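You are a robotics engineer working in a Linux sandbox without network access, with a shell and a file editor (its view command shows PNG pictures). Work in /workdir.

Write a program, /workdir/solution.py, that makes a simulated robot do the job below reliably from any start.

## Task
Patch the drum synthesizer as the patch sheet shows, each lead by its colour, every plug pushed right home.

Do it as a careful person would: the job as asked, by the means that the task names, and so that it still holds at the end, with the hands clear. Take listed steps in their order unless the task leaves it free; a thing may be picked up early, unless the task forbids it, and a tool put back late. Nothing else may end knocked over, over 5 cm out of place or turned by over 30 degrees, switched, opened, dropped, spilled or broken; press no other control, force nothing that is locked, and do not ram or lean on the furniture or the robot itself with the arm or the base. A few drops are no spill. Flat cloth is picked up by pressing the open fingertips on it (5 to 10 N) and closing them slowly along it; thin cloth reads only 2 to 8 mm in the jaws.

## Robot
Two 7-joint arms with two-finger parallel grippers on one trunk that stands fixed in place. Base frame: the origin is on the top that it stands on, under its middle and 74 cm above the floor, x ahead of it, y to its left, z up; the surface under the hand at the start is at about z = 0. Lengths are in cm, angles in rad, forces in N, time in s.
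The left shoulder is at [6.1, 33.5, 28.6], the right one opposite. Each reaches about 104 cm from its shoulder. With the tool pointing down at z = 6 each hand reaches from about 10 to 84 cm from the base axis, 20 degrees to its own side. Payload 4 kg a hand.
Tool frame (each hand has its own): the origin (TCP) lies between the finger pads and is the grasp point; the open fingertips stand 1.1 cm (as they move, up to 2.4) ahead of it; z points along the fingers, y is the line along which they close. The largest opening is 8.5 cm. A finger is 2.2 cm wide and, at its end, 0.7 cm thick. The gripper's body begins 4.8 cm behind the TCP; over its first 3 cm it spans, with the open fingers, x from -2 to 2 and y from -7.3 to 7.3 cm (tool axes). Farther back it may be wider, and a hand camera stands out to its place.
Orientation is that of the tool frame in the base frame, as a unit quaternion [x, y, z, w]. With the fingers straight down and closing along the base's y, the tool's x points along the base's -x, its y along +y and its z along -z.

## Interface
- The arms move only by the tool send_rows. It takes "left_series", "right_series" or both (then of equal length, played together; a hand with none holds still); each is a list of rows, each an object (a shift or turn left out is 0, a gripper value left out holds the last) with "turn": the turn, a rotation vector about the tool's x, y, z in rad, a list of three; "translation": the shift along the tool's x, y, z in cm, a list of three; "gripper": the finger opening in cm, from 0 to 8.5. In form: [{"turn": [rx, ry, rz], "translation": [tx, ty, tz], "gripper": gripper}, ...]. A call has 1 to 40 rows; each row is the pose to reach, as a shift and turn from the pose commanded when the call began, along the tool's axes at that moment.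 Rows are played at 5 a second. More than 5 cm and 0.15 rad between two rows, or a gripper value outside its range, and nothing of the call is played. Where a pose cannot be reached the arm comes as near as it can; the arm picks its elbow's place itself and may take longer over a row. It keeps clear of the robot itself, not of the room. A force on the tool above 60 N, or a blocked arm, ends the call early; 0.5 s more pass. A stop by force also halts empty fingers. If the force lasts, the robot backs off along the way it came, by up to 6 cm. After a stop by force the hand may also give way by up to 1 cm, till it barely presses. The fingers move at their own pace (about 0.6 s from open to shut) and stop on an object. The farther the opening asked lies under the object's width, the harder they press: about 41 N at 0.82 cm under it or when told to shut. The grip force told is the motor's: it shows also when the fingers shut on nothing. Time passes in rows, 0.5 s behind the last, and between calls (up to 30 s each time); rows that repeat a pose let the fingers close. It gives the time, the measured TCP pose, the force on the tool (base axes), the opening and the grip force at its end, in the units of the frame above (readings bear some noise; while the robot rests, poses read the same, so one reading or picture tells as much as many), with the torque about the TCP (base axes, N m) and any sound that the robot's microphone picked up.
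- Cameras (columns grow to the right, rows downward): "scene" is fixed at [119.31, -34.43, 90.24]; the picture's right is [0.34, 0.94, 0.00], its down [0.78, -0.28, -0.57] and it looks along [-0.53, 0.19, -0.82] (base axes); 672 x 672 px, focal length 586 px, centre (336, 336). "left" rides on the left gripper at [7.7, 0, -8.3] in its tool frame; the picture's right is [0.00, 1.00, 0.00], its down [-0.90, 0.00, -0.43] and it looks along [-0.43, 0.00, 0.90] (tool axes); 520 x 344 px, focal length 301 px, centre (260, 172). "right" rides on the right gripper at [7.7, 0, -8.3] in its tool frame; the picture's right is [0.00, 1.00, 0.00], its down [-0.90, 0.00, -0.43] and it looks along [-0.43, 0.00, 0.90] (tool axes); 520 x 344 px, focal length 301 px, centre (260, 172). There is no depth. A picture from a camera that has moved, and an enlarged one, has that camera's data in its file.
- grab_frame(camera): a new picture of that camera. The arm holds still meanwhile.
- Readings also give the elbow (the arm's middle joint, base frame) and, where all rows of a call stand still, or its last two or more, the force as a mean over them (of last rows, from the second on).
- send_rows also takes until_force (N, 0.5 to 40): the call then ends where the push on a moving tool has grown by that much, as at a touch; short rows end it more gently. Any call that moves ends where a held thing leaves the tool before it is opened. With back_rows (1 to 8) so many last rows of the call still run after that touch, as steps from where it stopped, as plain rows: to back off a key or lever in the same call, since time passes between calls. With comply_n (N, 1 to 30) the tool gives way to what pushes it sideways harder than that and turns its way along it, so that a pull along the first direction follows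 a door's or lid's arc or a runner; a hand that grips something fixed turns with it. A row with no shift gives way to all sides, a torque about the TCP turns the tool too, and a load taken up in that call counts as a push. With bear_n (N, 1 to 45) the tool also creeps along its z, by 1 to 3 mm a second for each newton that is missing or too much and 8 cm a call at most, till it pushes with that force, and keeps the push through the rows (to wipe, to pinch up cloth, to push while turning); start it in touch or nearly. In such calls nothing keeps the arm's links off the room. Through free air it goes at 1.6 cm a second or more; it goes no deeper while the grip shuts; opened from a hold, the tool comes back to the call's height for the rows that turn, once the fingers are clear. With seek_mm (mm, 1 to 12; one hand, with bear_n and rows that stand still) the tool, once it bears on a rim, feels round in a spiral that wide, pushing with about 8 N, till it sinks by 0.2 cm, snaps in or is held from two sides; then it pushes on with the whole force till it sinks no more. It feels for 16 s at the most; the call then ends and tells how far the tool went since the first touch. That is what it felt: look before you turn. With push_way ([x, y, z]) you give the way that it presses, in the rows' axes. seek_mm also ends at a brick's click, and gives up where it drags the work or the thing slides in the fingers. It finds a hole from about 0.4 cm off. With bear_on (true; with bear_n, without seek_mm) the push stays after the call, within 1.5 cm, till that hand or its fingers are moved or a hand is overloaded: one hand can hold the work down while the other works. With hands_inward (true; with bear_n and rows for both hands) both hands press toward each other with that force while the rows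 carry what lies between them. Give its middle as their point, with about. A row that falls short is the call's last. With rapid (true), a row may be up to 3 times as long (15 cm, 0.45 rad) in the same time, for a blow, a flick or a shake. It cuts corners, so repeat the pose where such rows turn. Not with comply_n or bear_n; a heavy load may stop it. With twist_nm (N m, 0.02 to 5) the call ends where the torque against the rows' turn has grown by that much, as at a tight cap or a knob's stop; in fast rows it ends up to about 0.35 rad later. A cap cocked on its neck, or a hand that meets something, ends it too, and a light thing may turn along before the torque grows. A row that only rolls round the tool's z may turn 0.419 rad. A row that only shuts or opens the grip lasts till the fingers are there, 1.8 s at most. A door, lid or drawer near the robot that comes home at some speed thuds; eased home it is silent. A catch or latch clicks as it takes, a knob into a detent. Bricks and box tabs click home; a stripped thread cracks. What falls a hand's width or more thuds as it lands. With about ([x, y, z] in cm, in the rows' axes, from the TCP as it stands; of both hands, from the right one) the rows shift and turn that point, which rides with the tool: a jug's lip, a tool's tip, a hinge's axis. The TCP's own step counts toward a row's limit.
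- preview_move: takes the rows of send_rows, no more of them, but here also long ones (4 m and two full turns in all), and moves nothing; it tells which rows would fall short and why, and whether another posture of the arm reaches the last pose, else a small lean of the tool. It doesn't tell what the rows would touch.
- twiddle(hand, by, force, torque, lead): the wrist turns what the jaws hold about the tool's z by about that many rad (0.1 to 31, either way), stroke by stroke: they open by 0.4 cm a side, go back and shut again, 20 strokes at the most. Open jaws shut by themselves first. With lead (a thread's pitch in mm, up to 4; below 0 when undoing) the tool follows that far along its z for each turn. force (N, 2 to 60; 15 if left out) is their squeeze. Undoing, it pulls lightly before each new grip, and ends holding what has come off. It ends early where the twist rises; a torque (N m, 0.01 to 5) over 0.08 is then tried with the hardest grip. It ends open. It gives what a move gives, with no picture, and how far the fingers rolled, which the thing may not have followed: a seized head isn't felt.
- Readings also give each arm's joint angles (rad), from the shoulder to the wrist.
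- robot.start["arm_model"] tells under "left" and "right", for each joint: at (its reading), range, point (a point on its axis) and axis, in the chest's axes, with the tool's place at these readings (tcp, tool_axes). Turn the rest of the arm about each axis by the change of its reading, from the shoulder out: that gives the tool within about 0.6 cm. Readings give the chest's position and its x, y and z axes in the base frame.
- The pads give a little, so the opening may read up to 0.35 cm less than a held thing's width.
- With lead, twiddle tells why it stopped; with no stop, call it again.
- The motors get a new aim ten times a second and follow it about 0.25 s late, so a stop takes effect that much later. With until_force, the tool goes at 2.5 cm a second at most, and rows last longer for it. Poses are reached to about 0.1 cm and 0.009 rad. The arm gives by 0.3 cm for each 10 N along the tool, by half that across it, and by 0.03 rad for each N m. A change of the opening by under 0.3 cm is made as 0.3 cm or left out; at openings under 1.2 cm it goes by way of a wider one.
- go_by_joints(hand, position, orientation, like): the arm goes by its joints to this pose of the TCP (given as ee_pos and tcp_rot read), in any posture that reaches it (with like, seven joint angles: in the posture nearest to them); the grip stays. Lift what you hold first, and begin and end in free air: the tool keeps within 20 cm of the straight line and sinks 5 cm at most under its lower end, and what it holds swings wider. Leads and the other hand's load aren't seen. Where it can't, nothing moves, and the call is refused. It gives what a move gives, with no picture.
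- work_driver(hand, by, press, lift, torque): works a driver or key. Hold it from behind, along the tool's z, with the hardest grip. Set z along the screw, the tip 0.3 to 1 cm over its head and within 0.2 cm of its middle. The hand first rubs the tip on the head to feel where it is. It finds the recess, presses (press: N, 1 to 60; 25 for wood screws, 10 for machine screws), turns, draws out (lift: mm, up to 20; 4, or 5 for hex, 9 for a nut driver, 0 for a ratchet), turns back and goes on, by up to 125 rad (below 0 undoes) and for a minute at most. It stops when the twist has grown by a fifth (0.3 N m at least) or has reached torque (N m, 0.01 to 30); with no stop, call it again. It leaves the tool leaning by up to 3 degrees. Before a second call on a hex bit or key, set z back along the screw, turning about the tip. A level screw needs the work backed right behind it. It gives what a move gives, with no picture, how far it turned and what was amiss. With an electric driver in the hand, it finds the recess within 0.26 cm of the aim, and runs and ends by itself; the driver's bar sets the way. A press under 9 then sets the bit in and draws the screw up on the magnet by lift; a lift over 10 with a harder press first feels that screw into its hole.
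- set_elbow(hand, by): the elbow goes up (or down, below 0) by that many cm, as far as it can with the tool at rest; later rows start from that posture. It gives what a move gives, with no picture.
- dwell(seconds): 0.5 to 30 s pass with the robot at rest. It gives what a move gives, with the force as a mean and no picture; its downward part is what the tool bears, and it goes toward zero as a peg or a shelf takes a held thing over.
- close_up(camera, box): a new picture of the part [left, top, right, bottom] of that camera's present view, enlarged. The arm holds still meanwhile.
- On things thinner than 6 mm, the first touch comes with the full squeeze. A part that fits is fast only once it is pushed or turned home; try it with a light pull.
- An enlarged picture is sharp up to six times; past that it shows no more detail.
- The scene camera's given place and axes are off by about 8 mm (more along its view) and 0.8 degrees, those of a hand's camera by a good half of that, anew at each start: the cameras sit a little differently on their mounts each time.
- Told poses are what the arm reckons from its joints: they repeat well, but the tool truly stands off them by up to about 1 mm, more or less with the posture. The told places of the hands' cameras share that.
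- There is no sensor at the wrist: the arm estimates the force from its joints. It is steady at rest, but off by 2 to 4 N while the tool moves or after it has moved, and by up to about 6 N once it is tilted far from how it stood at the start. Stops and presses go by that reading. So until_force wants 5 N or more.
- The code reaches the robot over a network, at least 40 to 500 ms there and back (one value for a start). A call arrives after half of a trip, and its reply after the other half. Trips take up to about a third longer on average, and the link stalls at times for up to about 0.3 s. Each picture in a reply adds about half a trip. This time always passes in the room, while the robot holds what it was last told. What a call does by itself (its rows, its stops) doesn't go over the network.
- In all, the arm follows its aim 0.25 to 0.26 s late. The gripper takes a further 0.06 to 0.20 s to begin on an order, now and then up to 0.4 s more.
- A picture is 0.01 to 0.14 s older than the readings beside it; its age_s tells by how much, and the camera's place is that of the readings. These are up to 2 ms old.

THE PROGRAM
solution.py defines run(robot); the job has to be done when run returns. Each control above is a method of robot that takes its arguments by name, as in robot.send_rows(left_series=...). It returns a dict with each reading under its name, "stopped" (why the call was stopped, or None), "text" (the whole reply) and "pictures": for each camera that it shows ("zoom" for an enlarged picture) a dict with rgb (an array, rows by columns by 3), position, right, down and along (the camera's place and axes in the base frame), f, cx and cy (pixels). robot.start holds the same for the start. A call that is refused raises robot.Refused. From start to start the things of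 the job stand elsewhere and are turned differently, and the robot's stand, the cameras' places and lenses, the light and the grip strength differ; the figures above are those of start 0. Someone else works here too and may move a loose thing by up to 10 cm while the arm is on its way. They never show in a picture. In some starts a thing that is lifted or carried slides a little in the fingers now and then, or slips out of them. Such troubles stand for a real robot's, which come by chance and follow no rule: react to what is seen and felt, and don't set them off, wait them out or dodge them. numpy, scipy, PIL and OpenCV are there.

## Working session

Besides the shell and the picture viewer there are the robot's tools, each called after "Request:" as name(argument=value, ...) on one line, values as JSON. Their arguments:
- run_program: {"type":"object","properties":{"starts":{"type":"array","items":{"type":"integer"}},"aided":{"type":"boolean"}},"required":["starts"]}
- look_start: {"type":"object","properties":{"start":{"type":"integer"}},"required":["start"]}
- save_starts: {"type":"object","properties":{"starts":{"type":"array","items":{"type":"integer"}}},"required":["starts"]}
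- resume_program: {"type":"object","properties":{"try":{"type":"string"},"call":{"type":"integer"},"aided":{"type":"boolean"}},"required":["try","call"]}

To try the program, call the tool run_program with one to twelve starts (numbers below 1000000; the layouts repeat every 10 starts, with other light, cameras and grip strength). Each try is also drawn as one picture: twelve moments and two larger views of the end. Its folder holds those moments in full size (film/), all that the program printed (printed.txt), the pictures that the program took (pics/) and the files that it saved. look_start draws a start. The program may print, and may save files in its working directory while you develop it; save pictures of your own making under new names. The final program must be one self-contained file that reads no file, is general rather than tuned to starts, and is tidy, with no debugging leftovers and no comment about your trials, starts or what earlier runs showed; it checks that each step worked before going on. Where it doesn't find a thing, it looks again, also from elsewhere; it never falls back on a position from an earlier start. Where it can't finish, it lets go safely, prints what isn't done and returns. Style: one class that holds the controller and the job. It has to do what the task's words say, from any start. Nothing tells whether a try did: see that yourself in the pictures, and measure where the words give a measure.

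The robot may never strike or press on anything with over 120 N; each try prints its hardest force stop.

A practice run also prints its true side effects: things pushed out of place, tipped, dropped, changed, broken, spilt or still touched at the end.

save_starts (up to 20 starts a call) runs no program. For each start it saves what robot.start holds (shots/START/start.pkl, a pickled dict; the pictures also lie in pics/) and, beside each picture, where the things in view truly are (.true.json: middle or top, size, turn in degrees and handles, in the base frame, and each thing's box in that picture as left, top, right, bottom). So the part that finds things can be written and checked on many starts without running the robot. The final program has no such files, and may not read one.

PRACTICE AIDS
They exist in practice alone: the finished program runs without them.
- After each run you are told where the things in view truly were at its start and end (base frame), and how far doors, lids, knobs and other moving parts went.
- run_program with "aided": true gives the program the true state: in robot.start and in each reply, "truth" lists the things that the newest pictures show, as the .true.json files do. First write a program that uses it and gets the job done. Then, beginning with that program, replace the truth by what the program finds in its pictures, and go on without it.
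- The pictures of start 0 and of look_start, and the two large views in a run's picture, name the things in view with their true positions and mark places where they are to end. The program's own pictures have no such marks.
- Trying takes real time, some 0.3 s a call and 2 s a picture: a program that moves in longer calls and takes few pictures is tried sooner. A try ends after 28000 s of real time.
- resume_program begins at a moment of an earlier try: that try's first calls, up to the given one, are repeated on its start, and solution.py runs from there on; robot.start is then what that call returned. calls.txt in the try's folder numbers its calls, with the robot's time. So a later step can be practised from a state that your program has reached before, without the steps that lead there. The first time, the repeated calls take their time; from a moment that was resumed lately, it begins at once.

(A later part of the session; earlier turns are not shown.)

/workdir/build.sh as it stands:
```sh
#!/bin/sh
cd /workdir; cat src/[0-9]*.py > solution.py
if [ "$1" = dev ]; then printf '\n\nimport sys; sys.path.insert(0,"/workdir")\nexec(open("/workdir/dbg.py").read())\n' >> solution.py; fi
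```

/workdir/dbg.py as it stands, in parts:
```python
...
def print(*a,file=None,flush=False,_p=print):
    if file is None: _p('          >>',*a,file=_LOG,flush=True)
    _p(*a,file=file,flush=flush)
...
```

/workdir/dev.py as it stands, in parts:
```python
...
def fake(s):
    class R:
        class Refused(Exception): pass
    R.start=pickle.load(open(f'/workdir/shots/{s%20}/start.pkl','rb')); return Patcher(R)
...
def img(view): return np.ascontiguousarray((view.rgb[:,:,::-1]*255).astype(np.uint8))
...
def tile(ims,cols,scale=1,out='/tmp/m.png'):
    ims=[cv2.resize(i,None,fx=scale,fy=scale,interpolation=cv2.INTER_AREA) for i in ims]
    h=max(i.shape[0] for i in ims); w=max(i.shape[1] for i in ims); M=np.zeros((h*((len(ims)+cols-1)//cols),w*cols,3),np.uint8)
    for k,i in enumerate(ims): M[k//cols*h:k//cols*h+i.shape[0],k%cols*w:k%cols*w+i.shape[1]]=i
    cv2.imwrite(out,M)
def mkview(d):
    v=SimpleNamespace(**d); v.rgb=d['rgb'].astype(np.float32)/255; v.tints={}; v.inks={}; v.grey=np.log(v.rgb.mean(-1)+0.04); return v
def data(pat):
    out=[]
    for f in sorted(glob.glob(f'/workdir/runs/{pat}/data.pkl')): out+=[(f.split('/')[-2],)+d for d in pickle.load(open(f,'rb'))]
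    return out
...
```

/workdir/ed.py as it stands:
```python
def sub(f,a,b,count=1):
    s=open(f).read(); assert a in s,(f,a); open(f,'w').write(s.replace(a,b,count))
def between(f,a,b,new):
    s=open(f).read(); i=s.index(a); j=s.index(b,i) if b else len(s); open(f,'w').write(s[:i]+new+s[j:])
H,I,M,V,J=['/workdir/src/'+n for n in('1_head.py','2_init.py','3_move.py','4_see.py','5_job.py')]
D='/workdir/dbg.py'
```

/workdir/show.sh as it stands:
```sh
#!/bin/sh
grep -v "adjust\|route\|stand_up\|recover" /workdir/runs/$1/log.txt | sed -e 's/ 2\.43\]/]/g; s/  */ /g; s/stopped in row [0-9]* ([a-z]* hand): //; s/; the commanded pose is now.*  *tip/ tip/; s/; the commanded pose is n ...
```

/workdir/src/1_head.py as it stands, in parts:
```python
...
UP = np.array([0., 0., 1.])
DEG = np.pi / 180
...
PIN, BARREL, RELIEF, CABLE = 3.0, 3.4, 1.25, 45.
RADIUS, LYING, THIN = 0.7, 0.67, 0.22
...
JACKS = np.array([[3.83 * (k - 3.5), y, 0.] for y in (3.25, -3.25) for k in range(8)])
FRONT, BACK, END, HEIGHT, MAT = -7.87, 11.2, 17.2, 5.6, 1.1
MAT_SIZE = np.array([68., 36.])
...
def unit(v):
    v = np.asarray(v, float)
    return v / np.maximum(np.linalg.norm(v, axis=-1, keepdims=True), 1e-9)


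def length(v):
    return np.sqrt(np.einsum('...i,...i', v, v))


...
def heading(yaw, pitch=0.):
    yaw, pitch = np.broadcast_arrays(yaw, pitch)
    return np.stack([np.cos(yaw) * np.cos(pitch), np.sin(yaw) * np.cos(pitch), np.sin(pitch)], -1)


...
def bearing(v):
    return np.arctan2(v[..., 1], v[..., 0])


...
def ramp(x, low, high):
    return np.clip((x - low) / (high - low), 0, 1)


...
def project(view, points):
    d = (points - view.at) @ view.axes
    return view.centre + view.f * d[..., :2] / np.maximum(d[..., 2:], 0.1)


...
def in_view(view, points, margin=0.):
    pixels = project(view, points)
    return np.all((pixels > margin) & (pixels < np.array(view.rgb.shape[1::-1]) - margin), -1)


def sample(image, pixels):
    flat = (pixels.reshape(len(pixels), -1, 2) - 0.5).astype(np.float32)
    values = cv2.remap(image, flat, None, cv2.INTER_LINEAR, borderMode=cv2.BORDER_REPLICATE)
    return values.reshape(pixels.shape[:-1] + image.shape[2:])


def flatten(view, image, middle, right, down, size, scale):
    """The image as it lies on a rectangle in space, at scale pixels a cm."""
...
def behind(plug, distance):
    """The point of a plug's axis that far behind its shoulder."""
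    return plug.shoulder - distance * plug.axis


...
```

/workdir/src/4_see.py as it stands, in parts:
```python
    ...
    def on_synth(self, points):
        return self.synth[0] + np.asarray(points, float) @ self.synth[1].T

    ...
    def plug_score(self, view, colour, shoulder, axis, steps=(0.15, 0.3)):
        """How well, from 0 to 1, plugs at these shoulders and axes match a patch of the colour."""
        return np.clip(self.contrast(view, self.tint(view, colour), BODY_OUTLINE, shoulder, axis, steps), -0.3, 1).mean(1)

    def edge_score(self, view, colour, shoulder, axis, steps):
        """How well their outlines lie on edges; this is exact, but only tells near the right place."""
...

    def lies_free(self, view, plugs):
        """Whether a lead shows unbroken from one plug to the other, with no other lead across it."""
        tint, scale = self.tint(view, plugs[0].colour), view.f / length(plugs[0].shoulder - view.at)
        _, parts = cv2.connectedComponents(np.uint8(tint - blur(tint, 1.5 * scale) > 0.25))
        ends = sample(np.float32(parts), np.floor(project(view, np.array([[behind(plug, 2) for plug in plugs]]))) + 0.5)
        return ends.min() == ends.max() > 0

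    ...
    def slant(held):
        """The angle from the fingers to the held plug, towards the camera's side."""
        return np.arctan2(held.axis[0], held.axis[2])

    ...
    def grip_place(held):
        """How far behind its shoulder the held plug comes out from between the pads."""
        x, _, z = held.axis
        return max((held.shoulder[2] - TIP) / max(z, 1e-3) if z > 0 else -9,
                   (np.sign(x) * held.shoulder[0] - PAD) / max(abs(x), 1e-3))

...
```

```bash
cd /workdir && cat > solution.py <<'EOF'
import numpy as np
from scipy.spatial.transform import Rotation
def run(robot):
    r=robot.start; R=Rotation.from_quat(r['right_tcp_rot']).as_matrix(); down=-R[2]; p0=np.array(r['right_ee_pos'])
    def show(tag,r,text=False):
        T=[t for t in r.get('truth') or [] if t['name']=='yellow jack plug' and t['centre'][2]>5]
        Rn=Rotation.from_quat(r['right_tcp_rot']).as_matrix()
        print(tag,r['time_s'],(np.array(r['right_ee_pos'])-p0).round(2),(Rotation.from_matrix(R.T@Rn).as_rotvec()*57.3).round(1),r['right_wrist_force'],r.get('heard'),[t['centre'][2] for t in T],r['text'][:r['text'].find('time_s')][:420] if text else '')
    show('start',r)
    show('bear',robot.send_rows(right_series=[{}]*3,bear_n=32,push_way=down.tolist()),True)
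    show('still',robot.send_rows(right_series=[{}]*3))
    show('bear',robot.send_rows(right_series=[{}]*15,bear_n=20,push_way=down.tolist()))
    show('bear',robot.send_rows(right_series=[{}]*15,bear_n=26,push_way=down.tolist()))
    show('bear',robot.send_rows(right_series=[{}]*15,bear_n=32,push_way=down.tolist()))
    show('bear',robot.send_rows(right_series=[{}]*15,bear_n=40,push_way=down.tolist()),True)
    show('still',robot.send_rows(right_series=[{}]*3))
    show('open',robot.send_rows(right_series=[{'gripper':2.4}]))
    show('still',robot.send_rows(right_series=[{}]*3))
EOF
sed -n 50,56p runs/020_start30/calls.txt; grep -n "bear32" runs/020_start30/log.txt | head -1
```

```text
50 80.0 s grab_frame
51 80.2 s close_up
52 81.5 s send_rows
53 84.4 s send_rows
54 85.7 s send_rows
55 86.9 s send_rows
56 88.3 s send_rows
17:  54    86    bear32 None  tip -1.79 [ 2.7 -3.4  5. ] w1.31
```

Request:
resume_program(try="020_start30", call=53, aided=true)

```text
start 30: the program ran to its end; ended at 105 s after 9 calls; force stops 0; side effects: ps synth is still touched; picture: runs/021_start30/film.png
truly, at the start (base frame, cm): red jack lead middle [68.1, -39.9, 0.3]; red jack plug middle [80.9, -32.0, 0.7], turned 134.0 degrees; red jack plug middle [78.0, -28.9, 0.7], turned 134.0 degrees; blue jack lead middle [25.0, 13.7, 1.4]; blue jack plug middle [37.0, 22.7, 1.8], turned 135.0 degrees; blue jack plug middle [34.0, 25.7, 1.8], turned 135.0 degrees; yellow jack lead middle [39.1, -0.5, 1.4]; yellow jack plug middle [51.1, 8.5, 1.8], turned 135.0 degrees; yellow jack plug middle [48.2, 11.5, 1.8], turned 135.0 degrees; white jack lead middle [75.3, -40.8, 0.8]; white jack plug middle [89.7, -37.2, 0.7], turned 112.0 degrees; white jack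 plug middle [88.1, -33.3, 0.7], turned 112.0 degrees; orange jack lead middle [61.2, -58.5, 0.3]; orange jack plug middle [71.3, -47.4, 0.7], turned 146.0 degrees; orange jack plug middle [67.9, -45.1, 0.7], turned 146.0 degrees; green jack lead middle [32.1, 6.6, 1.4]
truly, at the end (base frame, cm): red jack lead middle [68.1, -39.9, 0.3]; red jack plug middle [80.9, -32.0, 0.7], turned 134.0 degrees; red jack plug middle [78.0, -28.9, 0.7], turned 134.0 degrees; blue jack lead middle [25.0, 13.7, 1.4]; blue jack plug middle [37.0, 22.7, 1.8], turned 135.0 degrees; blue jack plug middle [34.0, 25.7, 1.8], turned 135.0 degrees; yellow jack lead middle [48.2, -7.7, 10.0]; yellow jack plug middle [52.5, 7.9, 1.9], turned -24.0 degrees; yellow jack plug middle [59.4, -10.8, 7.5], turned -151.0 degrees; white jack lead middle [75.3, -40.8, 0.8]; white jack plug middle [89.7, -37.2, 0.7], turned 112.0 degrees; white jack plug middle [88.1, -33.3, 0.7], turned 112.0 degrees; orange jack lead middle [61.2, -58.5, 0.3]; orange jack plug middle [71.3, -47.4, 0.7], turned 146.0 degrees; orange jack plug middle [67.9, -45.1, 0.7], turned 146.0 degrees; green jack lead middle [32.1, 6.6, 1.4]
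start 84.4 [0. 0. 0.] [0. 0. 0.] [1.5, 2.5, 0.4] None [9.3] 
bear 85.7 [-0.01  0.08 -0.77] [ 0.1 -0.3  0. ] [-4.8, 1.2, 15.4] None [8.6] 
still 86.9 [-0.01  0.08 -0.77] [ 0.1 -0.3  0. ] [-4.6, 1.5, 15.6] None [8.6] 
bear 90.5 [-0.02  0.09 -1.56] [ 0.1 -0.2  0.1] [-5.1, 1.6, 17.6] None [7.8] 
bear 94.1 [-0.02  0.08 -1.87] [-0.1 -0.4  0.1] [-6.5, 0.9, 25.0] snap [7.5] 
bear 97.8 [-0.02  0.09 -1.88] [-0.1 -0.5  0.2] [-9.5, -0.4, 32.9] None [7.5] 
bear 101.4 [ 0.05  0.02 -3.17] [ 0.3 -0.1  0.3] [-10.4, -3.3, 41.1] None [7.5] 
still 102.6 [ 0.06  0.03 -3.18] [ 0.3 -0.1  0.4] [-9.8, -3.7, 42.4] None [7.5] 
open 104.1 [ 0.07  0.01 -3.18] [ 0.3 -0.2  0.5] [3.9, 0.2, 2.4] None [7.5] 
still 105.3 [ 0.04  0.01 -3.18] [ 0.2 -0.2  0.4] [3.4, -0.1, 3.2] None [7.5]
```

```bash
cd /workdir && grep -n "pop\|thud" runs/020_start3?/log.txt | cut -c1-170; ./show.sh 020_start30 140 | awk '$1>=157 && $1<=200';  ./show.sh 020_start30 140 | awk '$1>=1260' | grep bear | head -30 | tr '\n' ';' | sed 's/bear45 None//g'; ./build.sh; cat > fin.py <<'EOF'
from dev import *
ims=[]
for r in sys.argv[1:]:
    for d in data(r):
        if d[1]=='final': ims+=[cv2.resize(img(mkview(v)),(int(344*v['rgb'].shape[1]/v['rgb'].shape[0]),344),interpolation=cv2.INTER_AREA) if v['camera']=='scene' else img(mkview(v)) for v in d[5]]
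print([i.shape for i in ims])
tile(ims,2,1)
EOF
python3 fin.py 020_start30
```

```text
runs/020_start31/log.txt:85: 250   474    heard None thud  [-2.1 -5.6 31.6] w2.44
runs/020_start34/log.txt:74: 219   337    heard None thud  [14.3 11.1 37.1] w2.39
runs/020_start34/log.txt:241: 672  1067    heard None thud tip 13.64 [-22.3  -2.6  15.8] w1.35
runs/020_start34/log.txt:274: 769  1234    heard touch 15 pop tip 12.88 [-14.4   6.6  14.6] w0.36
runs/020_start39/log.txt:190: 543   924    heard None thud  [31.9 -5.5 43.1] w2.40
157 held b54 s1.53 B[1.1 1.48] y-0.02 sc0.53 w1.31 | true b49 s1.41 B[1.1 1.74] TIPERR [0.3 0.01 -0.44]
160 stop touch 6 tip -0.02 [-5.2 3.2 6.3] w1.31
168 bear15 SANK tip -0.91 [-4.6 3. 5.4] w1.31
170 bear32 None tip -1.86 [-4.8 3.1 4.4] w1.31
171 bear45 None snap tip -3.10 [-4.9 3.1 3.2] w1.31
171 letgo [-5. 3. 3.] 0
177 stop touch 15 [-4.4 2.9 9.3] w2.37
178 rest
179 stop touch 10 [-4.4 2.9 9.5] w2.37
194 TRACK moved [0. -0. 0.] 0.0
194 STOCK 2 2
194 ===== green 2 free [35.9 -12. -4.9]@270,0 s1.00 [31.6 -12. -4.9]@270,0 s1.00
1267  [-0.9 -2.6 6.4] w0.87;1295  [-4.4 3.8 6.6] w0.76;1318  [-12. 3.4 6.6] w0.37;1341  [-0.8 3.8 6.3] w0.69;1364  [3. 3.8 6.3] w0.69;1386  [6.5 -2.5 6.7] w0.37;1410  [14.2 -2.7 6.5] w0.69;1434  [7. 3.1 6.3] w0.64;1459  [-8.5 2.5 6.3] w0.76;1484  [2.8 -2.7 6.5] w0.64;1516  [-8.4 2.8 6.3] w0.81;1545  [3. -2.6 5.9] w0.81;1568  [3. 3.8 6.3] w0.69;1595  [-4.6 3.6 6.1] w0.97;1621  [7. -3.3 6.3] w0.69;1643  [14.7 -3.6 6.3] w0.69;1666  [10.8 -3.6 6.3] w0.69;1688  [-0.7 -3.6 6.3] w0.71;1713  [-0.7 3.4 6.3] w0.69;1738  [-12. 3.9 6.4] w0.44;1763  [7. 3.5 6.3] w0.69; [-4.5 -3.6 6.4] w0.69;[(344, 344, 3), (344, 520, 3), (344, 520, 3), (344, 520, 3)]
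```

View /tmp/m.png

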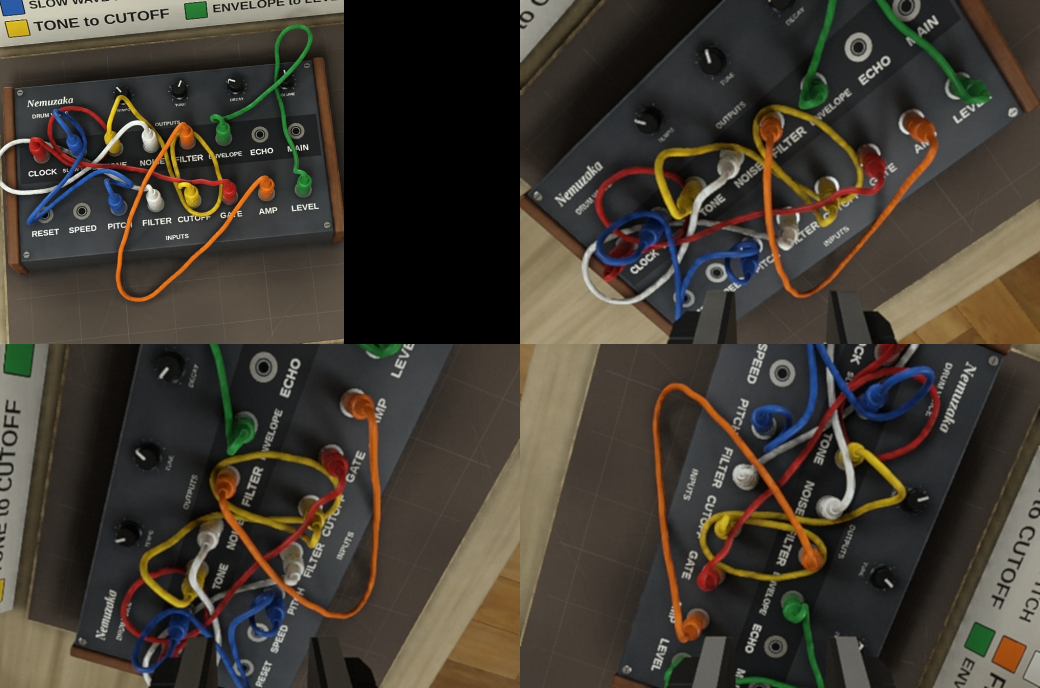

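```bash
cd /workdir && cat > t21.py <<'EOF'
from dev import *
ims=[]
for r,jacks in (('020_start30',(1,2)),('020_start34',(1,))):
  for d in data(r):
    if d[1]=='final':
      synth=d[6][0]
      for j in jacks:
        for v in d[5]:
            v=mkview(v); c=synth[0]+synth[1]@JACKS[j]+0.8*UP; px=project(v,c); h=3.2*v.f/length(c-v.at)
            M=np.array([[h/125,0,px[0]-h],[0,h/125,px[1]-h]]); ims.append(cv2.warpAffine(img(v),M,(250,250),flags=cv2.INTER_CUBIC|cv2.WARP_INVERSE_MAP))
tile(ims,4,1)
EOF
python3 t21.py
```

```text
(no output)
```

View /tmp/m.png

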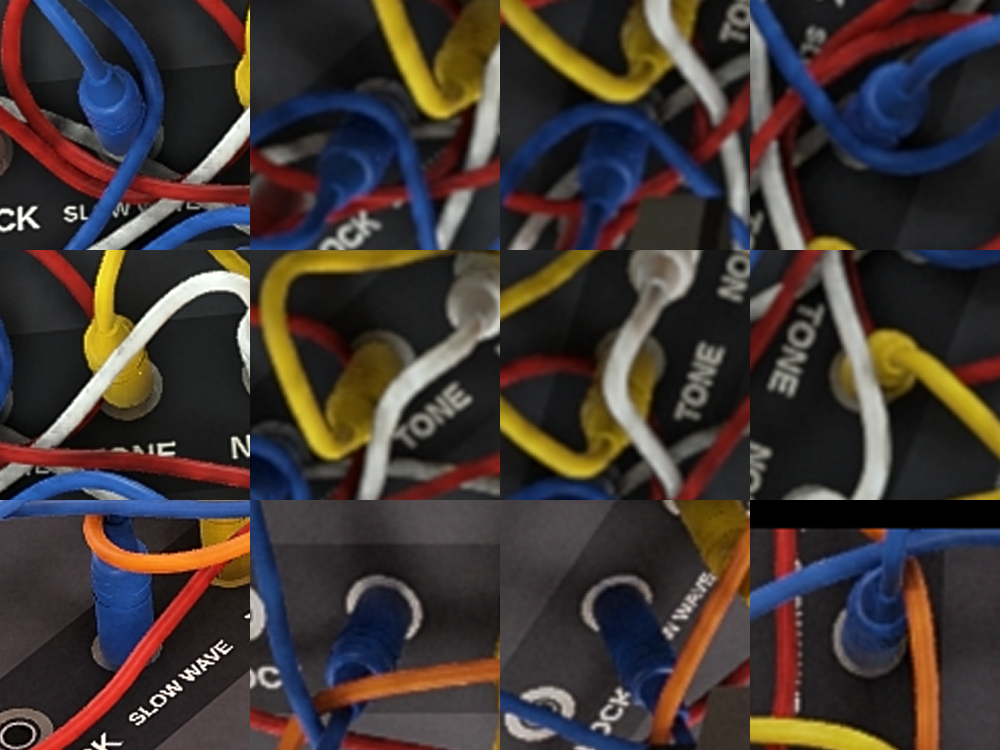

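```bash
cd /workdir && grep -n "bear45\|touch 15\|touch 10" runs/020_start30/log.txt | head -5 | cut -c1-120; sed -n 103,116p runs/020_start30/calls.txt | tr '\n' ';'; cat > solution.py <<'EOF'
import numpy as np
from scipy.spatial.transform import Rotation
def run(robot):
    r=robot.start; R=Rotation.from_quat(r['right_tcp_rot']).as_matrix(); down=-R[2]; p0=np.array(r['right_ee_pos'])
    def show(tag,r,text=False):
        T=[t for t in r.get('truth') or [] if t['name']=='yellow jack plug' and t['centre'][2]>5]
        print(tag,r['time_s'],(np.array(r['right_ee_pos'])-p0).round(2),r['right_wrist_force'],r['right_gripper_width'],r.get('heard'),[t['centre'][2] for t in T],r['text'][:300].replace('\n',' ') if text else '')
    show('start',r,True)
    show('bear',robot.send_rows(right_series=[{}]*8,bear_n=2,push_way=down.tolist()),True)
    show('open',robot.send_rows(right_series=[{'gripper':2.4}]))
    for k in range(8): show('up',robot.send_rows(right_series=[{'translation':(-down*1.5).tolist()}]*3))
EOF
```

```text
18:  55    87    bear45 None snap tip -2.91 [ 2.8 -3.4  3.9] w1.31
36: 107   171    bear45 None snap tip -3.10 [-4.9  3.1  3.2] w1.31
39: 111   177    stop touch 15   [-4.4  2.9  9.3] w2.37
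41: 113   179    stop touch 10   [-4.4  2.9  9.5] w2.37
55: 162   250    bear45 None snap tip -3.04 [14.3 -3.5  4. ] w1.31
103 158.3 s send_rows;104 160.4 s send_rows;105 168.5 s send_rows;106 169.7 s send_rows;107 170.9 s send_rows;108 172.4 s send_rows;109 174.0 s send_rows;110 174.8 s go_by_joints;111 176.8 s send_rows;112 177.6 s send_rows;113 178.9 s send_rows;114 179.7 s send_rows;115 184.7 s send_rows;116 191.3 s send_rows;
```

Request:
resume_program(try="020_start30", call=107, aided=true)

```text
start 30: the program ran to its end; ended at 193 s after 10 calls; force stops 0; side effects: none; picture: runs/022_start30/film.png
truly, at the start (base frame, cm): red jack lead middle [68.1, -39.9, 0.3]; red jack plug middle [80.9, -32.0, 0.7], turned 134.0 degrees; red jack plug middle [78.0, -28.9, 0.7], turned 134.0 degrees; blue jack lead middle [25.0, 13.7, 1.4]; blue jack plug middle [37.0, 22.7, 1.8], turned 135.0 degrees; blue jack plug middle [34.0, 25.7, 1.8], turned 135.0 degrees; yellow jack lead middle [39.1, -0.5, 1.4]; yellow jack plug middle [51.1, 8.5, 1.8], turned 135.0 degrees; yellow jack plug middle [48.2, 11.5, 1.8], turned 135.0 degrees; white jack lead middle [75.3, -40.8, 0.8]; white jack plug middle [89.7, -37.2, 0.7], turned 112.0 degrees; white jack plug middle [88.1, -33.3, 0.7], turned 112.0 degrees; orange jack lead middle [61.2, -58.5, 0.3]; orange jack plug middle [71.3, -47.4, 0.7], turned 146.0 degrees; orange jack plug middle [67.9, -45.1, 0.7], turned 146.0 degrees; green jack lead middle [32.1, 6.6, 1.4]
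truly, at the end (base frame, cm): red jack lead middle [68.1, -39.9, 0.3]; red jack plug middle [80.9, -32.0, 0.7], turned 134.0 degrees; red jack plug middle [78.0, -28.9, 0.7], turned 134.0 degrees; blue jack lead middle [25.0, 13.7, 1.4]; blue jack plug middle [37.0, 22.7, 1.8], turned 135.0 degrees; blue jack plug middle [34.0, 25.7, 1.8], turned 135.0 degrees; yellow jack lead middle [64.7, -20.6, 9.9]; yellow jack plug middle [60.2, -20.7, 7.5], turned 89.0 degrees; yellow jack plug middle [59.3, -10.8, 7.5], turned -149.0 degrees; white jack lead middle [75.3, -40.8, 0.8]; white jack plug middle [89.7, -37.2, 0.7], turned 112.0 degrees; white jack plug middle [88.1, -33.3, 0.7], turned 112.0 degrees; orange jack lead middle [61.2, -58.5, 0.3]; orange jack plug middle [71.3, -47.4, 0.7], turned 146.0 degrees; orange jack plug middle [67.9, -45.1, 0.7], turned 146.0 degrees; green jack lead middle [32.1, 6.6, 1.4]
start 179.2 [0. 0. 0.] [-10.4, -1.5, 39.7] 1.31 snap [7.5, 7.5] time_s: 179.2 left_ee_pos: [29.32, 32.85, 49.92] left_tcp_rot: [-0.706, 0.708, 0.012, -0.012] left_wrist_force: [0.3, 0.4, -0.1] left_mean force: [0.3, 0.33, -0.16] left_ft_torque: [-0.01, 0.08, 0.12] left_gripper_width: 2.39 left_gripper_force: 0.0 left_joint angles: [0.019, -0.124, 0.014, 1.354, 0
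bear 181.4 [ 0.04 -0.03  0.03] [0.4, -1.8, 3.1] 1.31 None [7.5, 7.5] time_s: 181.4 left_ee_pos: [29.36, 32.84, 49.91] left_tcp_rot: [-0.706, 0.708, 0.012, -0.012] left_wrist_force: [0.3, 0.4, -0.2] left_mean force: [0.31, 0.32, -0.16] left_ft_torque: [-0.02, 0.07, 0.11] left_gripper_width: 2.39 left_gripper_force: 0.1 left_joint angles: [0.019, -0.124, 0.014, 1.354, 
open 183.0 [ 0.06 -0.06  0.08] [2.0, -0.3, 1.7] 2.37 None [7.5, 7.5] 
up 184.3 [0.08 0.04 1.46] [0.7, 2.0, 2.0] 2.37 None [7.5, 7.5] 
up 185.5 [0.11 0.08 2.98] [0.6, 0.9, 0.1] 2.37 None [7.5, 7.5] 
up 186.7 [0.15 0.12 4.46] [0.8, 0.3, -0.6] 2.37 None [7.5, 7.5] 
up 187.9 [0.15 0.1  6.  ] [1.0, 0.0, 0.5] 2.39 None [7.5, 7.5] 
up 189.2 [0.15 0.11 7.47] [2.5, 0.4, 1.2] 2.37 None [7.5, 7.5] 
up 190.4 [0.13 0.08 8.96] [1.7, 1.3, -0.8] 2.37 None [7.5, 7.5] 
up 191.6 [ 0.21  0.11 10.47] [3.6, 1.8, 0.2] 2.37 None [7.5, 7.5] 
up 192.8 [ 0.17  0.08 11.93] [2.7, 1.7, 1.5] 2.39 None [7.5, 7.5]
```

```bash
cd /workdir && ./build.sh
cat > t22.py <<'EOF'
from dev import *
P=fake(0); H=np.arange(-0.6,1.3,0.05)
def curve(P,v,c,j):
    sh=P.on_synth(JACKS[j])+H[:,None]*UP; ax=np.broadcast_to(-UP,sh.shape)
    return P.plug_score(v,c,sh,ax,(0.08,0.15)),P.edge_score(v,c,sh,ax,(0.05,0.1))
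for d in data('020*'):
    if d[1]!='final': continue
    P.synth=d[6][0]; V=[mkview(v) for v in d[5]]; print(d[0])
    for c,js in d[3].items():
        o=[]
        for j in js:
            C=np.array([curve(P,v,c,j) for v in V])
            o.append('%s%-2d'%(c[0],j)+' tint '+' '.join('%5.2f'%H[x.argmax()] for x in C[:,0])+' edge '+' '.join('%5.2f'%H[x.argmax()] for x in C[:,1])+' all %5.2f'%H[C.sum((0,1)).argmax()])
        print('  ',' | '.join(o))
EOF
python3 t22.py
```

```text
020_start30
   r0  tint  0.65  0.90 -0.35  0.10 edge  0.75  0.40 -0.45 -0.30 all  0.15 | r13 tint -0.20  0.20  0.45  1.20 edge  0.00  0.35 -0.45  0.85 all  0.20
   o4  tint  0.30  0.85  0.50  0.15 edge  0.45  0.15  1.05  1.25 all  0.50 | o14 tint  0.50  1.25  0.95  0.55 edge  0.10  0.20  0.35  0.45 all  0.50
   y2  tint  0.70  1.25  0.70  1.25 edge  0.65  0.70  0.45  1.25 all  0.75 | y12 tint  0.05  0.15  0.40  1.25 edge  0.10  0.00  0.20  1.25 all  0.20
   g5  tint -0.10  1.25  0.85  0.50 edge -0.35  1.00  1.25  0.65 all  0.35 | g15 tint  0.05  0.30 -0.10  0.20 edge  0.15  0.10  0.20  0.00 all  0.15
   b1  tint  0.55  0.35  0.65  1.25 edge  0.25  0.60  0.75  0.80 all  0.55 | b10 tint  0.65  0.15  0.25  1.25 edge  0.30  0.10  0.10 -0.05 all  0.15
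   w3  tint  0.15  0.95  0.80 -0.45 edge  0.55  0.55  0.20 -0.10 all  0.80 | w11 tint  0.35  0.95  0.60  1.25 edge  0.15  0.60  0.00  1.25 all  0.60
020_start31
   r0  tint -0.20 -0.10  1.00 -0.35 edge  0.00 -0.45 -0.10 -0.60 all -0.10 | r13 tint  0.10  1.15  0.50  0.15 edge  0.10  0.95  0.15 -0.10 all  0.45
   o4  tint  0.05  1.25  1.25  1.25 edge  0.50  1.25  1.25  1.25 all  1.25 | o14 tint  0.10  0.85  0.20  0.75 edge  0.15  0.55  0.20  0.55 all  0.40
   y2  tint -0.20  0.00  0.15 -0.50 edge  0.10  0.25 -0.10  0.30 all -0.05 | y12 tint  1.25  1.25  0.30  1.10 edge  0.85  0.65  0.05 -0.05 all  0.40
   g5  tint  0.35  1.20  1.25  0.80 edge  0.45  1.25  1.25  0.45 all  0.75 | g15 tint  0.30  0.40  0.80 -0.60 edge  0.60  0.15  0.00  0.35 all  0.45
   b1  tint  0.00  0.65  0.60  0.65 edge  0.00 -0.45 -0.05 -0.35 all  0.10 | b10 tint  0.15  0.90 -0.05  0.20 edge  1.25  0.20  0.05  0.55 all  0.05
   w3  tint -0.40  1.25 -0.25 -0.60 edge  0.05  0.95 -0.40 -0.60 all -0.25 | w11 tint -0.25  1.25  0.10  1.25 edge -0.20  1.25  0.05  1.20 all  0.55
020_start34
   r0  tint  0.45  0.30 -0.35 -0.60 edge  0.35 -0.60  0.70 -0.60 all  0.35 | r13 tint  0.00 -0.05 -0.15  0.95 edge  0.05  0.00 -0.40  0.75 all  0.00
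   o4  tint  0.00  0.30  0.50  0.85 edge -0.10  0.10  0.00  0.40 all  0.45 | o14 tint  0.00 -0.05  0.00  0.60 edge  0.00  0.05  0.05  0.50 all  0.00
   y2  tint  0.05  0.35  0.05 -0.20 edge -0.10  0.10  0.10  0.30 all  0.05 | y12 tint -0.10 -0.10  1.05  0.95 edge -0.05 -0.05 -0.05 -0.40 all -0.05
   g5  tint  0.10  0.25  0.05  0.90 edge  0.00  0.20  0.10  1.25 all  0.10 | g15 tint -0.05  0.15  0.00  0.90 edge -0.05  0.05  0.00 -0.55 all -0.05
   b1  tint  0.00  0.60  0.75  0.00 edge  0.10 -0.60 -0.60 -0.60 all -0.05 | b10 tint  0.40  0.10  0.15  0.70 edge  0.40  0.20  0.25  1.25 all  0.30
   w3  tint -0.15  0.10  1.25  1.25 edge -0.05  0.05  0.00  0.60 all  0.00 | w11 tint  0.05  1.15  0.50  0.15 edge  0.00 -0.60  0.00  0.10 all  0.05
020_start39
   r0  tint -0.10  0.90  0.15 -0.60 edge -0.20  0.75 -0.05 -0.60 all  0.00 | r13 tint -0.05  0.70  0.15  0.60 edge -0.10  1.10  0.15  0.75 all  0.05
   o4  tint  0.15  1.25  1.05  1.25 edge  0.00  1.25  1.20  1.25 all  0.20 | o14 tint -0.10  0.10  1.15 -0.35 edge -0.10  0.25 -0.25 -0.60 all -0.10
   y2  tint  0.00  1.25  0.45  1.25 edge  0.05  1.25  0.00  1.25 all  0.50 | y12 tint -0.05  0.35 -0.20  0.35 edge  0.05  0.40  0.25  0.65 all  0.05
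   g5  tint -0.10  1.25  1.25  1.25 edge -0.10  1.25  1.00  1.25 all  0.00 | g15 tint -0.10  0.55  0.40  0.50 edge -0.05  0.20  0.30 -0.60 all  0.00
   b1  tint -0.10  0.90  0.25  1.00 edge -0.05  0.85 -0.15  0.80 all  0.60 | b10 tint  0.00  0.75 -0.10  0.60 edge  0.00 -0.60 -0.20  1.10 all  0.00
   w3  tint -0.05  1.25  0.60  1.05 edge -0.05 -0.40  0.50  1.25 all  0.40 | w11 tint  0.05  1.25  0.85  1.25 edge  0.05  1.25 -0.10  1.25 all  0.10
```

```bash
cd /workdir && cat > t23.py <<'EOF'
from dev import *
P=fake(0); ims=[]
for d in data('020*'):
    if d[1]!='final': continue
    P.synth=d[6][0]; v=mkview(d[5][0])
    for c,js in d[3].items():
        for j in js:
            m=P.on_synth(JACKS[j])+2.0*UP; ray=unit(m-v.at); r=unit(np.cross(ray,UP)); dn=np.cross(ray,r)
            im=np.ascontiguousarray((flatten(v,v.rgb,m,r,dn,(3,5.5),30)[:,:,::-1]*255).astype(np.uint8)); cv2.putText(im,'%d'%j,(0,12),0,0.45,(0,255,255)); ims.append(im)
    print(np.arcsin(-ray[2])/DEG,length(m-v.at))
tile(ims,12,1)
EOF
python3 t23.py
```

```text
73.72232841371753 108.06681590645074
76.14678411416389 107.29437011667179
45.00098154763546 103.27947268990084
51.02041820165395 102.33028391874385
```

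View /tmp/m.png

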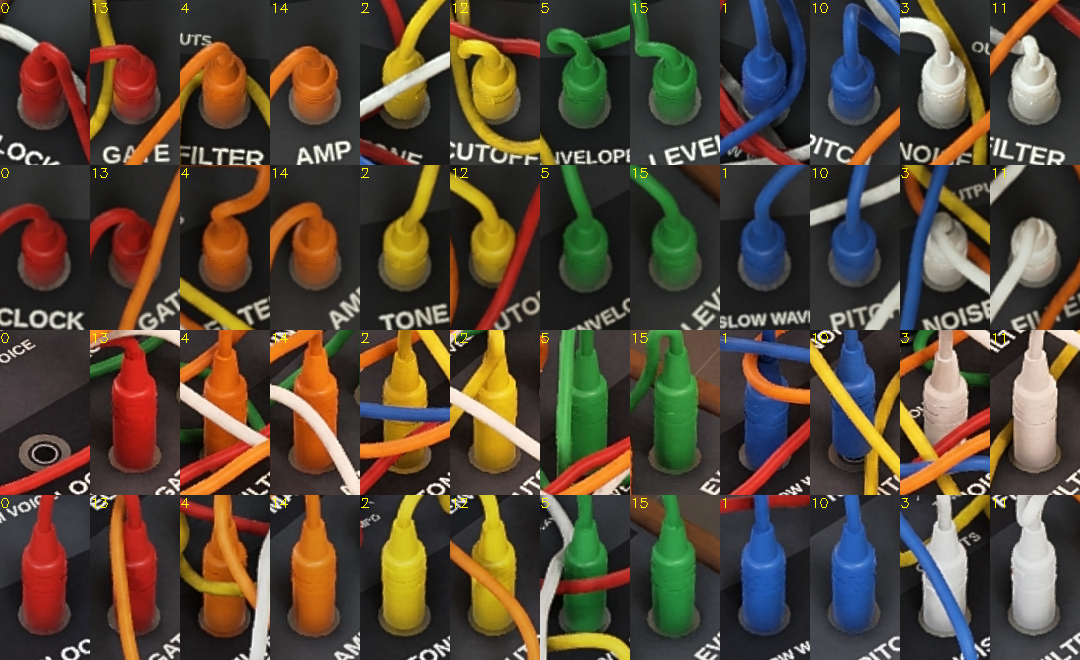

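```bash
cd /workdir && sed -i "s/for r,jacks in .*/for r,jacks in (('020_start34',(10,)),):/; s/h=3.2\*v.f/h=2.2*v.f/; s/+0.8\*UP/+0.4*UP/" t21.py && python3 t21.py; ./show.sh 020_start34 120 | awk '$1>=615 && $1<=830' | grep "bear\|insert" | tr '\n' ';' | sed 's/None//g'
```

```text
619 bear32  tip -1.71 [-4.9 -3.2 5.2] w1.33;620 bear45  tip -3.00 [-5. -3.2 3.9] w1.33;626 bear45  tip -3.49 [-5. -3.2 5.] w1.33;630 bear32  tip -3.48 [-5. -3.2 5.1] w1.33;631 bear45  tip -4.72 [-5.2 -3.2 3.8] w1.33;637 bear45  tip -4.17 [-5. -3.2 4.4] w1.33;654 insert 5 yaw 15 cost 0.6;669 bear45  [6.9 3.5 6.3] w0.68;675 insert 12 yaw 105 cost 1.6;704 bear45  [1.3 -2.1 6.7] w0.65;711 insert 10 yaw 90 cost 0.8;726 bear45  [-5.7 -2. 6.4] w0.75;732 insert 0 yaw 75 cost 0.1;748 bear45  [-13. 4.5 6.4] w0.65;755 insert 15 yaw 90 cost 0.4;772 bear45  [13.3 -1.8 6.5] w0.39;778 insert 2 yaw 75 cost 0.5;796 bear45  [-5.4 4.5 6.4] w0.68;802 insert 13 yaw 90 cost 0.9;819 bear45  [5.7 -1.7 6.3] w0.68;
```

View /tmp/m.png

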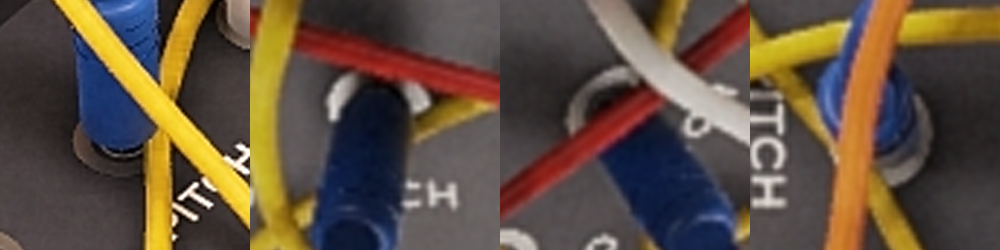

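```bash
cd /workdir && cat > t24.py <<'EOF'
from dev import *
P=fake(0)
for r in ('019_start20','019_start21','019_start24','019_start29','020_start30','020_start31','020_start34','020_start39'):
    E=[]
    for d in data(r):
        if d[1]=='held' and d[4] is not None and P.slant(d[3])<0.6 and d[3].score>0.42:
            h,t=d[3],d[4]; e=behind(h,-PIN)-behind(t,-PIN); n=np.cross([0,1,0],t.axis)
            E.append([e@n,e@t.axis,h.shoulder[1],t.shoulder[1],(P.slant(h)-P.slant(t))/DEG,(behind(h,P.grip_place(h))-behind(t,P.grip_place(h)))@n])
    E=np.array(E); m=np.median(E,0); print(r,len(E),'med',m,'mad',1.48*np.median(abs(E-m),0))
EOF
python3 t24.py; grep -h "touch 6" runs/020*/log.txt | grep -o "tip *-\?[0-9.]*" | awk '{print $2}' | sort -n | tr '\n' ' '
```

```text
019_start20 17 med [ 0.06 -0.11 -0.09  0.   -0.75  0.11] mad [0.1  0.07 0.06 0.05 1.85 0.09]
019_start21 15 med [ 0.14 -0.08  0.06  0.02 -0.25  0.13] mad [0.14 0.05 0.03 0.04 0.74 0.15]
019_start24 20 med [ 0.04 -0.03  0.01  0.02  0.    0.07] mad [0.11 0.04 0.06 0.03 0.93 0.13]
019_start29 19 med [ 0.06 -0.08  0.12 -0.02  0.    0.06] mad [0.08 0.09 0.03 0.05 0.74 0.13]
020_start30 18 med [ 0.13 -0.16  0.1  -0.02 -1.5   0.26] mad [0.09 0.06 0.03 0.03 1.48 0.1 ]
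020_start31 18 med [ 0.19 -0.18  0.1   0.03 -1.    0.26] mad [0.06 0.08 0.04 0.03 1.11 0.06]
020_start34 20 med [ 0.16 -0.03  0.09 -0.   -0.5   0.21] mad [0.11 0.09 0.07 0.03 0.92 0.15]
020_start39 13 med [ 0.17 -0.07  0.01 -0.   -0.25  0.2 ] mad [0.07 0.04 0.03 0.04 0.74 0.12]
-1.22 -1.20 -1.19 -1.16 -1.13 -1.12 -1.12 -1.06 -1.05 -1.04 -1.02 -1.01 -0.99 -0.96 -0.96 -0.94 -0.90 -0.87 -0.85 -0.85 -0.79 -0.69 -0.61 -0.41 -0.27 -0.23 -0.21 -0.11 -0.11 -0.10 -0.08 -0.06 -0.05 -0.05 -0.03 -0.02 0.01 0.01 0.03 0.06 0.06 0.07 0.07 0.10 0.12 0.15 0.17 0.18 0.22 0.23 0.25 
```

```bash
cd /workdir && python3 - <<'EOF'
from ed import *
sub(V,"    def lies_free(self, view, plugs):",'''    def foot(self, view, colour, jack):
        """How much it looks as if the plug in a jack ended at each of the heights GAPS over the panel."""
        middle = self.on_synth(JACKS[jack])
        rim = middle + LYING * heading(bearing(view.at - middle) + np.linspace(-1, 1, 13))
        points = rim + GAPS[:, None, None] * UP
        sight = unit(middle - view.at)
        steep, tint, jumps = np.hypot(*sight[:2]), self.tint(view, colour), []
        for step in (0.06, 0.14):
            over, under = (project(view, points + side * step / steep * UP) for side in (1, -1))
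            rgb = sample(view.rgb, under)
            plain = ramp((rgb.max(-1) - rgb.min(-1)) / (rgb.max(-1) + 0.1), 0.5, 0.3)
            jumps.append(plain * np.clip(sample(tint, over) - sample(tint, under), 0, 1) * in_view(view, points))
        return steep ** 2 * np.mean(jumps, (0, 2))

    def lies_free(self, view, plugs):''')
sub(H,"FRONT, BACK, END,","GAPS = np.arange(-0.4, 2.6, 0.05)\nFRONT, BACK, END,")
EOF
./build.sh; cat > t22.py <<'EOF'
from dev import *
P=fake(0)
for d in data(sys.argv[1]):
    if d[1]!='final': continue
    P.synth=d[6][0]; V=[mkview(v) for v in d[5]]; print(d[0],[round(np.arcsin(-unit(P.synth[0]-v.at)[2])/DEG) for v in V])
    for c,js in d[3].items():
        o=[]
        for j in js:
            C=np.array([P.foot(v,c,j) for v in V])
            o.append('%s%-2d'%(c[0],j)+' '.join('%5.2f/%02.0f'%(GAPS[x.argmax()],100*x.max()) for x in C)+' all %5.2f'%GAPS[C.sum(0).argmax()])
        print('  ',' | '.join(o))
EOF
python3 t22.py '020*'
```

```text
020_start30 [73, 73, 73, 88]
   r0 -0.15/05  0.55/03 -0.10/02  0.05/03 all -0.05 | r13-0.20/05  1.05/02  0.30/02  0.65/00 all -0.15
   o4 -0.25/02  0.75/00  0.30/02 -0.40/00 all -0.10 | o14-0.05/02  0.65/02  0.80/01  0.50/02 all  0.55
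   y2 -0.00/06  0.30/05  0.30/04 -0.35/01 all  0.25 | y12-0.25/03  0.35/02  0.30/02 -0.40/00 all -0.00
   g5 -0.05/06  0.30/01  1.65/01  0.35/03 all -0.00 | g15 0.05/06  0.50/03 -0.30/01  0.40/03 all  0.20
   b1 -0.20/05  0.60/16  1.05/11 -0.40/03 all  0.65 | b10-0.05/04  0.25/14  0.55/09  2.00/01 all  0.30
   w3 -0.40/06  2.55/04  2.55/05 -0.40/01 all  2.55 | w11-0.40/04  2.55/06  2.55/06  2.55/00 all  2.55
020_start31 [75, 86, 72, 87]
   r0 -0.25/05 -0.15/05  2.35/06 -0.20/03 all -0.10 | r13-0.05/02  1.40/02  0.50/03  0.20/03 all  0.30
   o4 -0.30/02  1.20/00  1.60/01  1.10/00 all -0.30 | o14-0.05/03  0.65/02  0.30/01  0.65/02 all  0.60
   y2 -0.40/05 -0.40/01 -0.00/05 -0.40/00 all -0.10 | y12-0.40/02 -0.40/00  1.75/00  1.00/00 all -0.40
   g5 -0.05/06  0.80/01  2.30/01  0.80/02 all  0.05 | g15 0.10/06  0.80/08  1.25/05 -0.40/00 all  0.80
   b1 -0.10/06  1.30/04  0.85/13  1.00/03 all  0.85 | b10 0.10/04  1.30/02  2.55/06  0.55/02 all  0.80
   w3 -0.25/06  0.25/00  2.55/04 -0.40/00 all -0.25 | w11-0.25/04 -0.40/01  2.20/04  2.50/01 all  2.20
020_start34 [44, 58, 50, 88]
   r0 -0.40/00 -0.40/00 -0.40/00 -0.40/00 all -0.40 | r13-0.15/39  1.20/11  0.25/08  0.95/00 all -0.15
   o4  2.55/09  0.40/04  0.30/07  0.60/00 all  0.30 | o14-0.10/28  0.30/14  0.20/17  0.70/01 all -0.10
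   y2 -0.30/06  0.40/04  0.15/08 -0.20/01 all  0.20 | y12-0.10/21  0.20/09 -0.30/00  0.80/00 all -0.10
   g5  0.55/01  0.45/11  0.75/12  2.30/01 all  0.55 | g15-0.00/42  0.25/11  0.15/23  1.10/05 all  0.05
   b1  0.05/11  0.45/15  0.40/10  0.70/04 all  0.45 | b10 0.45/31  0.55/07  1.50/18  1.30/01 all  0.45
   w3  1.95/14 -0.40/19 -0.40/35 -0.40/00 all -0.40 | w11-0.20/46 -0.40/13 -0.35/38  0.50/00 all -0.30
020_start39 [50, 87, 73, 87]
   r0 -0.15/26  0.80/05 -0.00/03 -0.40/00 all -0.15 | r13-0.10/15  0.80/01  0.95/03  0.90/02 all -0.10
   o4 -0.30/25  2.20/00  1.35/01  2.55/00 all -0.30 | o14-0.10/24 -0.10/01  0.70/01 -0.40/01 all -0.10
   y2 -0.25/24  2.55/01  0.40/02  2.45/01 all -0.25 | y12-0.25/27  0.35/00  0.15/01  0.05/01 all -0.25
   g5  0.15/05  1.95/02  1.95/01  1.60/02 all  2.50 | g15-0.05/37  0.95/06  1.30/04  0.50/03 all -0.05
   b1 -0.30/25  1.20/05  0.65/12  1.35/04 all -0.30 | b10-0.20/24  0.80/03  0.65/11  0.95/02 all -0.20
   w3 -0.35/32  2.40/00  2.55/05  2.45/00 all -0.35 | w11-0.35/37  1.85/01  2.55/04  1.15/01 all -0.35
```

```bash
cd /workdir && cat > t23.py <<'EOF'
from dev import *
P=fake(0); ims=[]
for d in data(sys.argv[1]):
    if d[1]!='final': continue
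    P.synth=d[6][0]
    for v in [mkview(d[5][int(k)]) for k in sys.argv[2:]]:
      for c,js in d[3].items():
        for j in js:
            m=P.on_synth(JACKS[j])+1.6*UP; ray=unit(m-v.at); r=unit(np.cross(ray,UP)); dn=np.cross(ray,r)
            im=np.ascontiguousarray((np.clip(flatten(v,v.rgb,m,r,dn,(3,5.5),30)[:,:,::-1]*1.3,0,1)*255).astype(np.uint8)); cv2.putText(im,'%d'%j,(0,12),0,0.45,(0,255,255))
            for z in (0,BARREL):
              for p in P.on_synth(JACKS[j])+z*UP+LYING*heading(bearing(-ray)+np.array([-1.57,0,1.57])+(z>0)*np.pi):
                w=unit(p-v.at); q=v.at+w*((m-v.at)@ray)/(w@ray)-m; cv2.circle(im,(int(45+30*q@r),int(82+30*q@dn)),1,(255,0,255),-1)
            ims.append(im)
      print(np.arcsin(-ray[2])/DEG,length(m-v.at),v.f)
tile(ims,12,1)
EOF
python3 t23.py 020_start34 0 1 2
```

```text
45.157461005946494 103.56270647468953 2001.5
52.689917160993986 37.279471503592056 485.8
44.554188621326965 38.043910286399104 486.1
```

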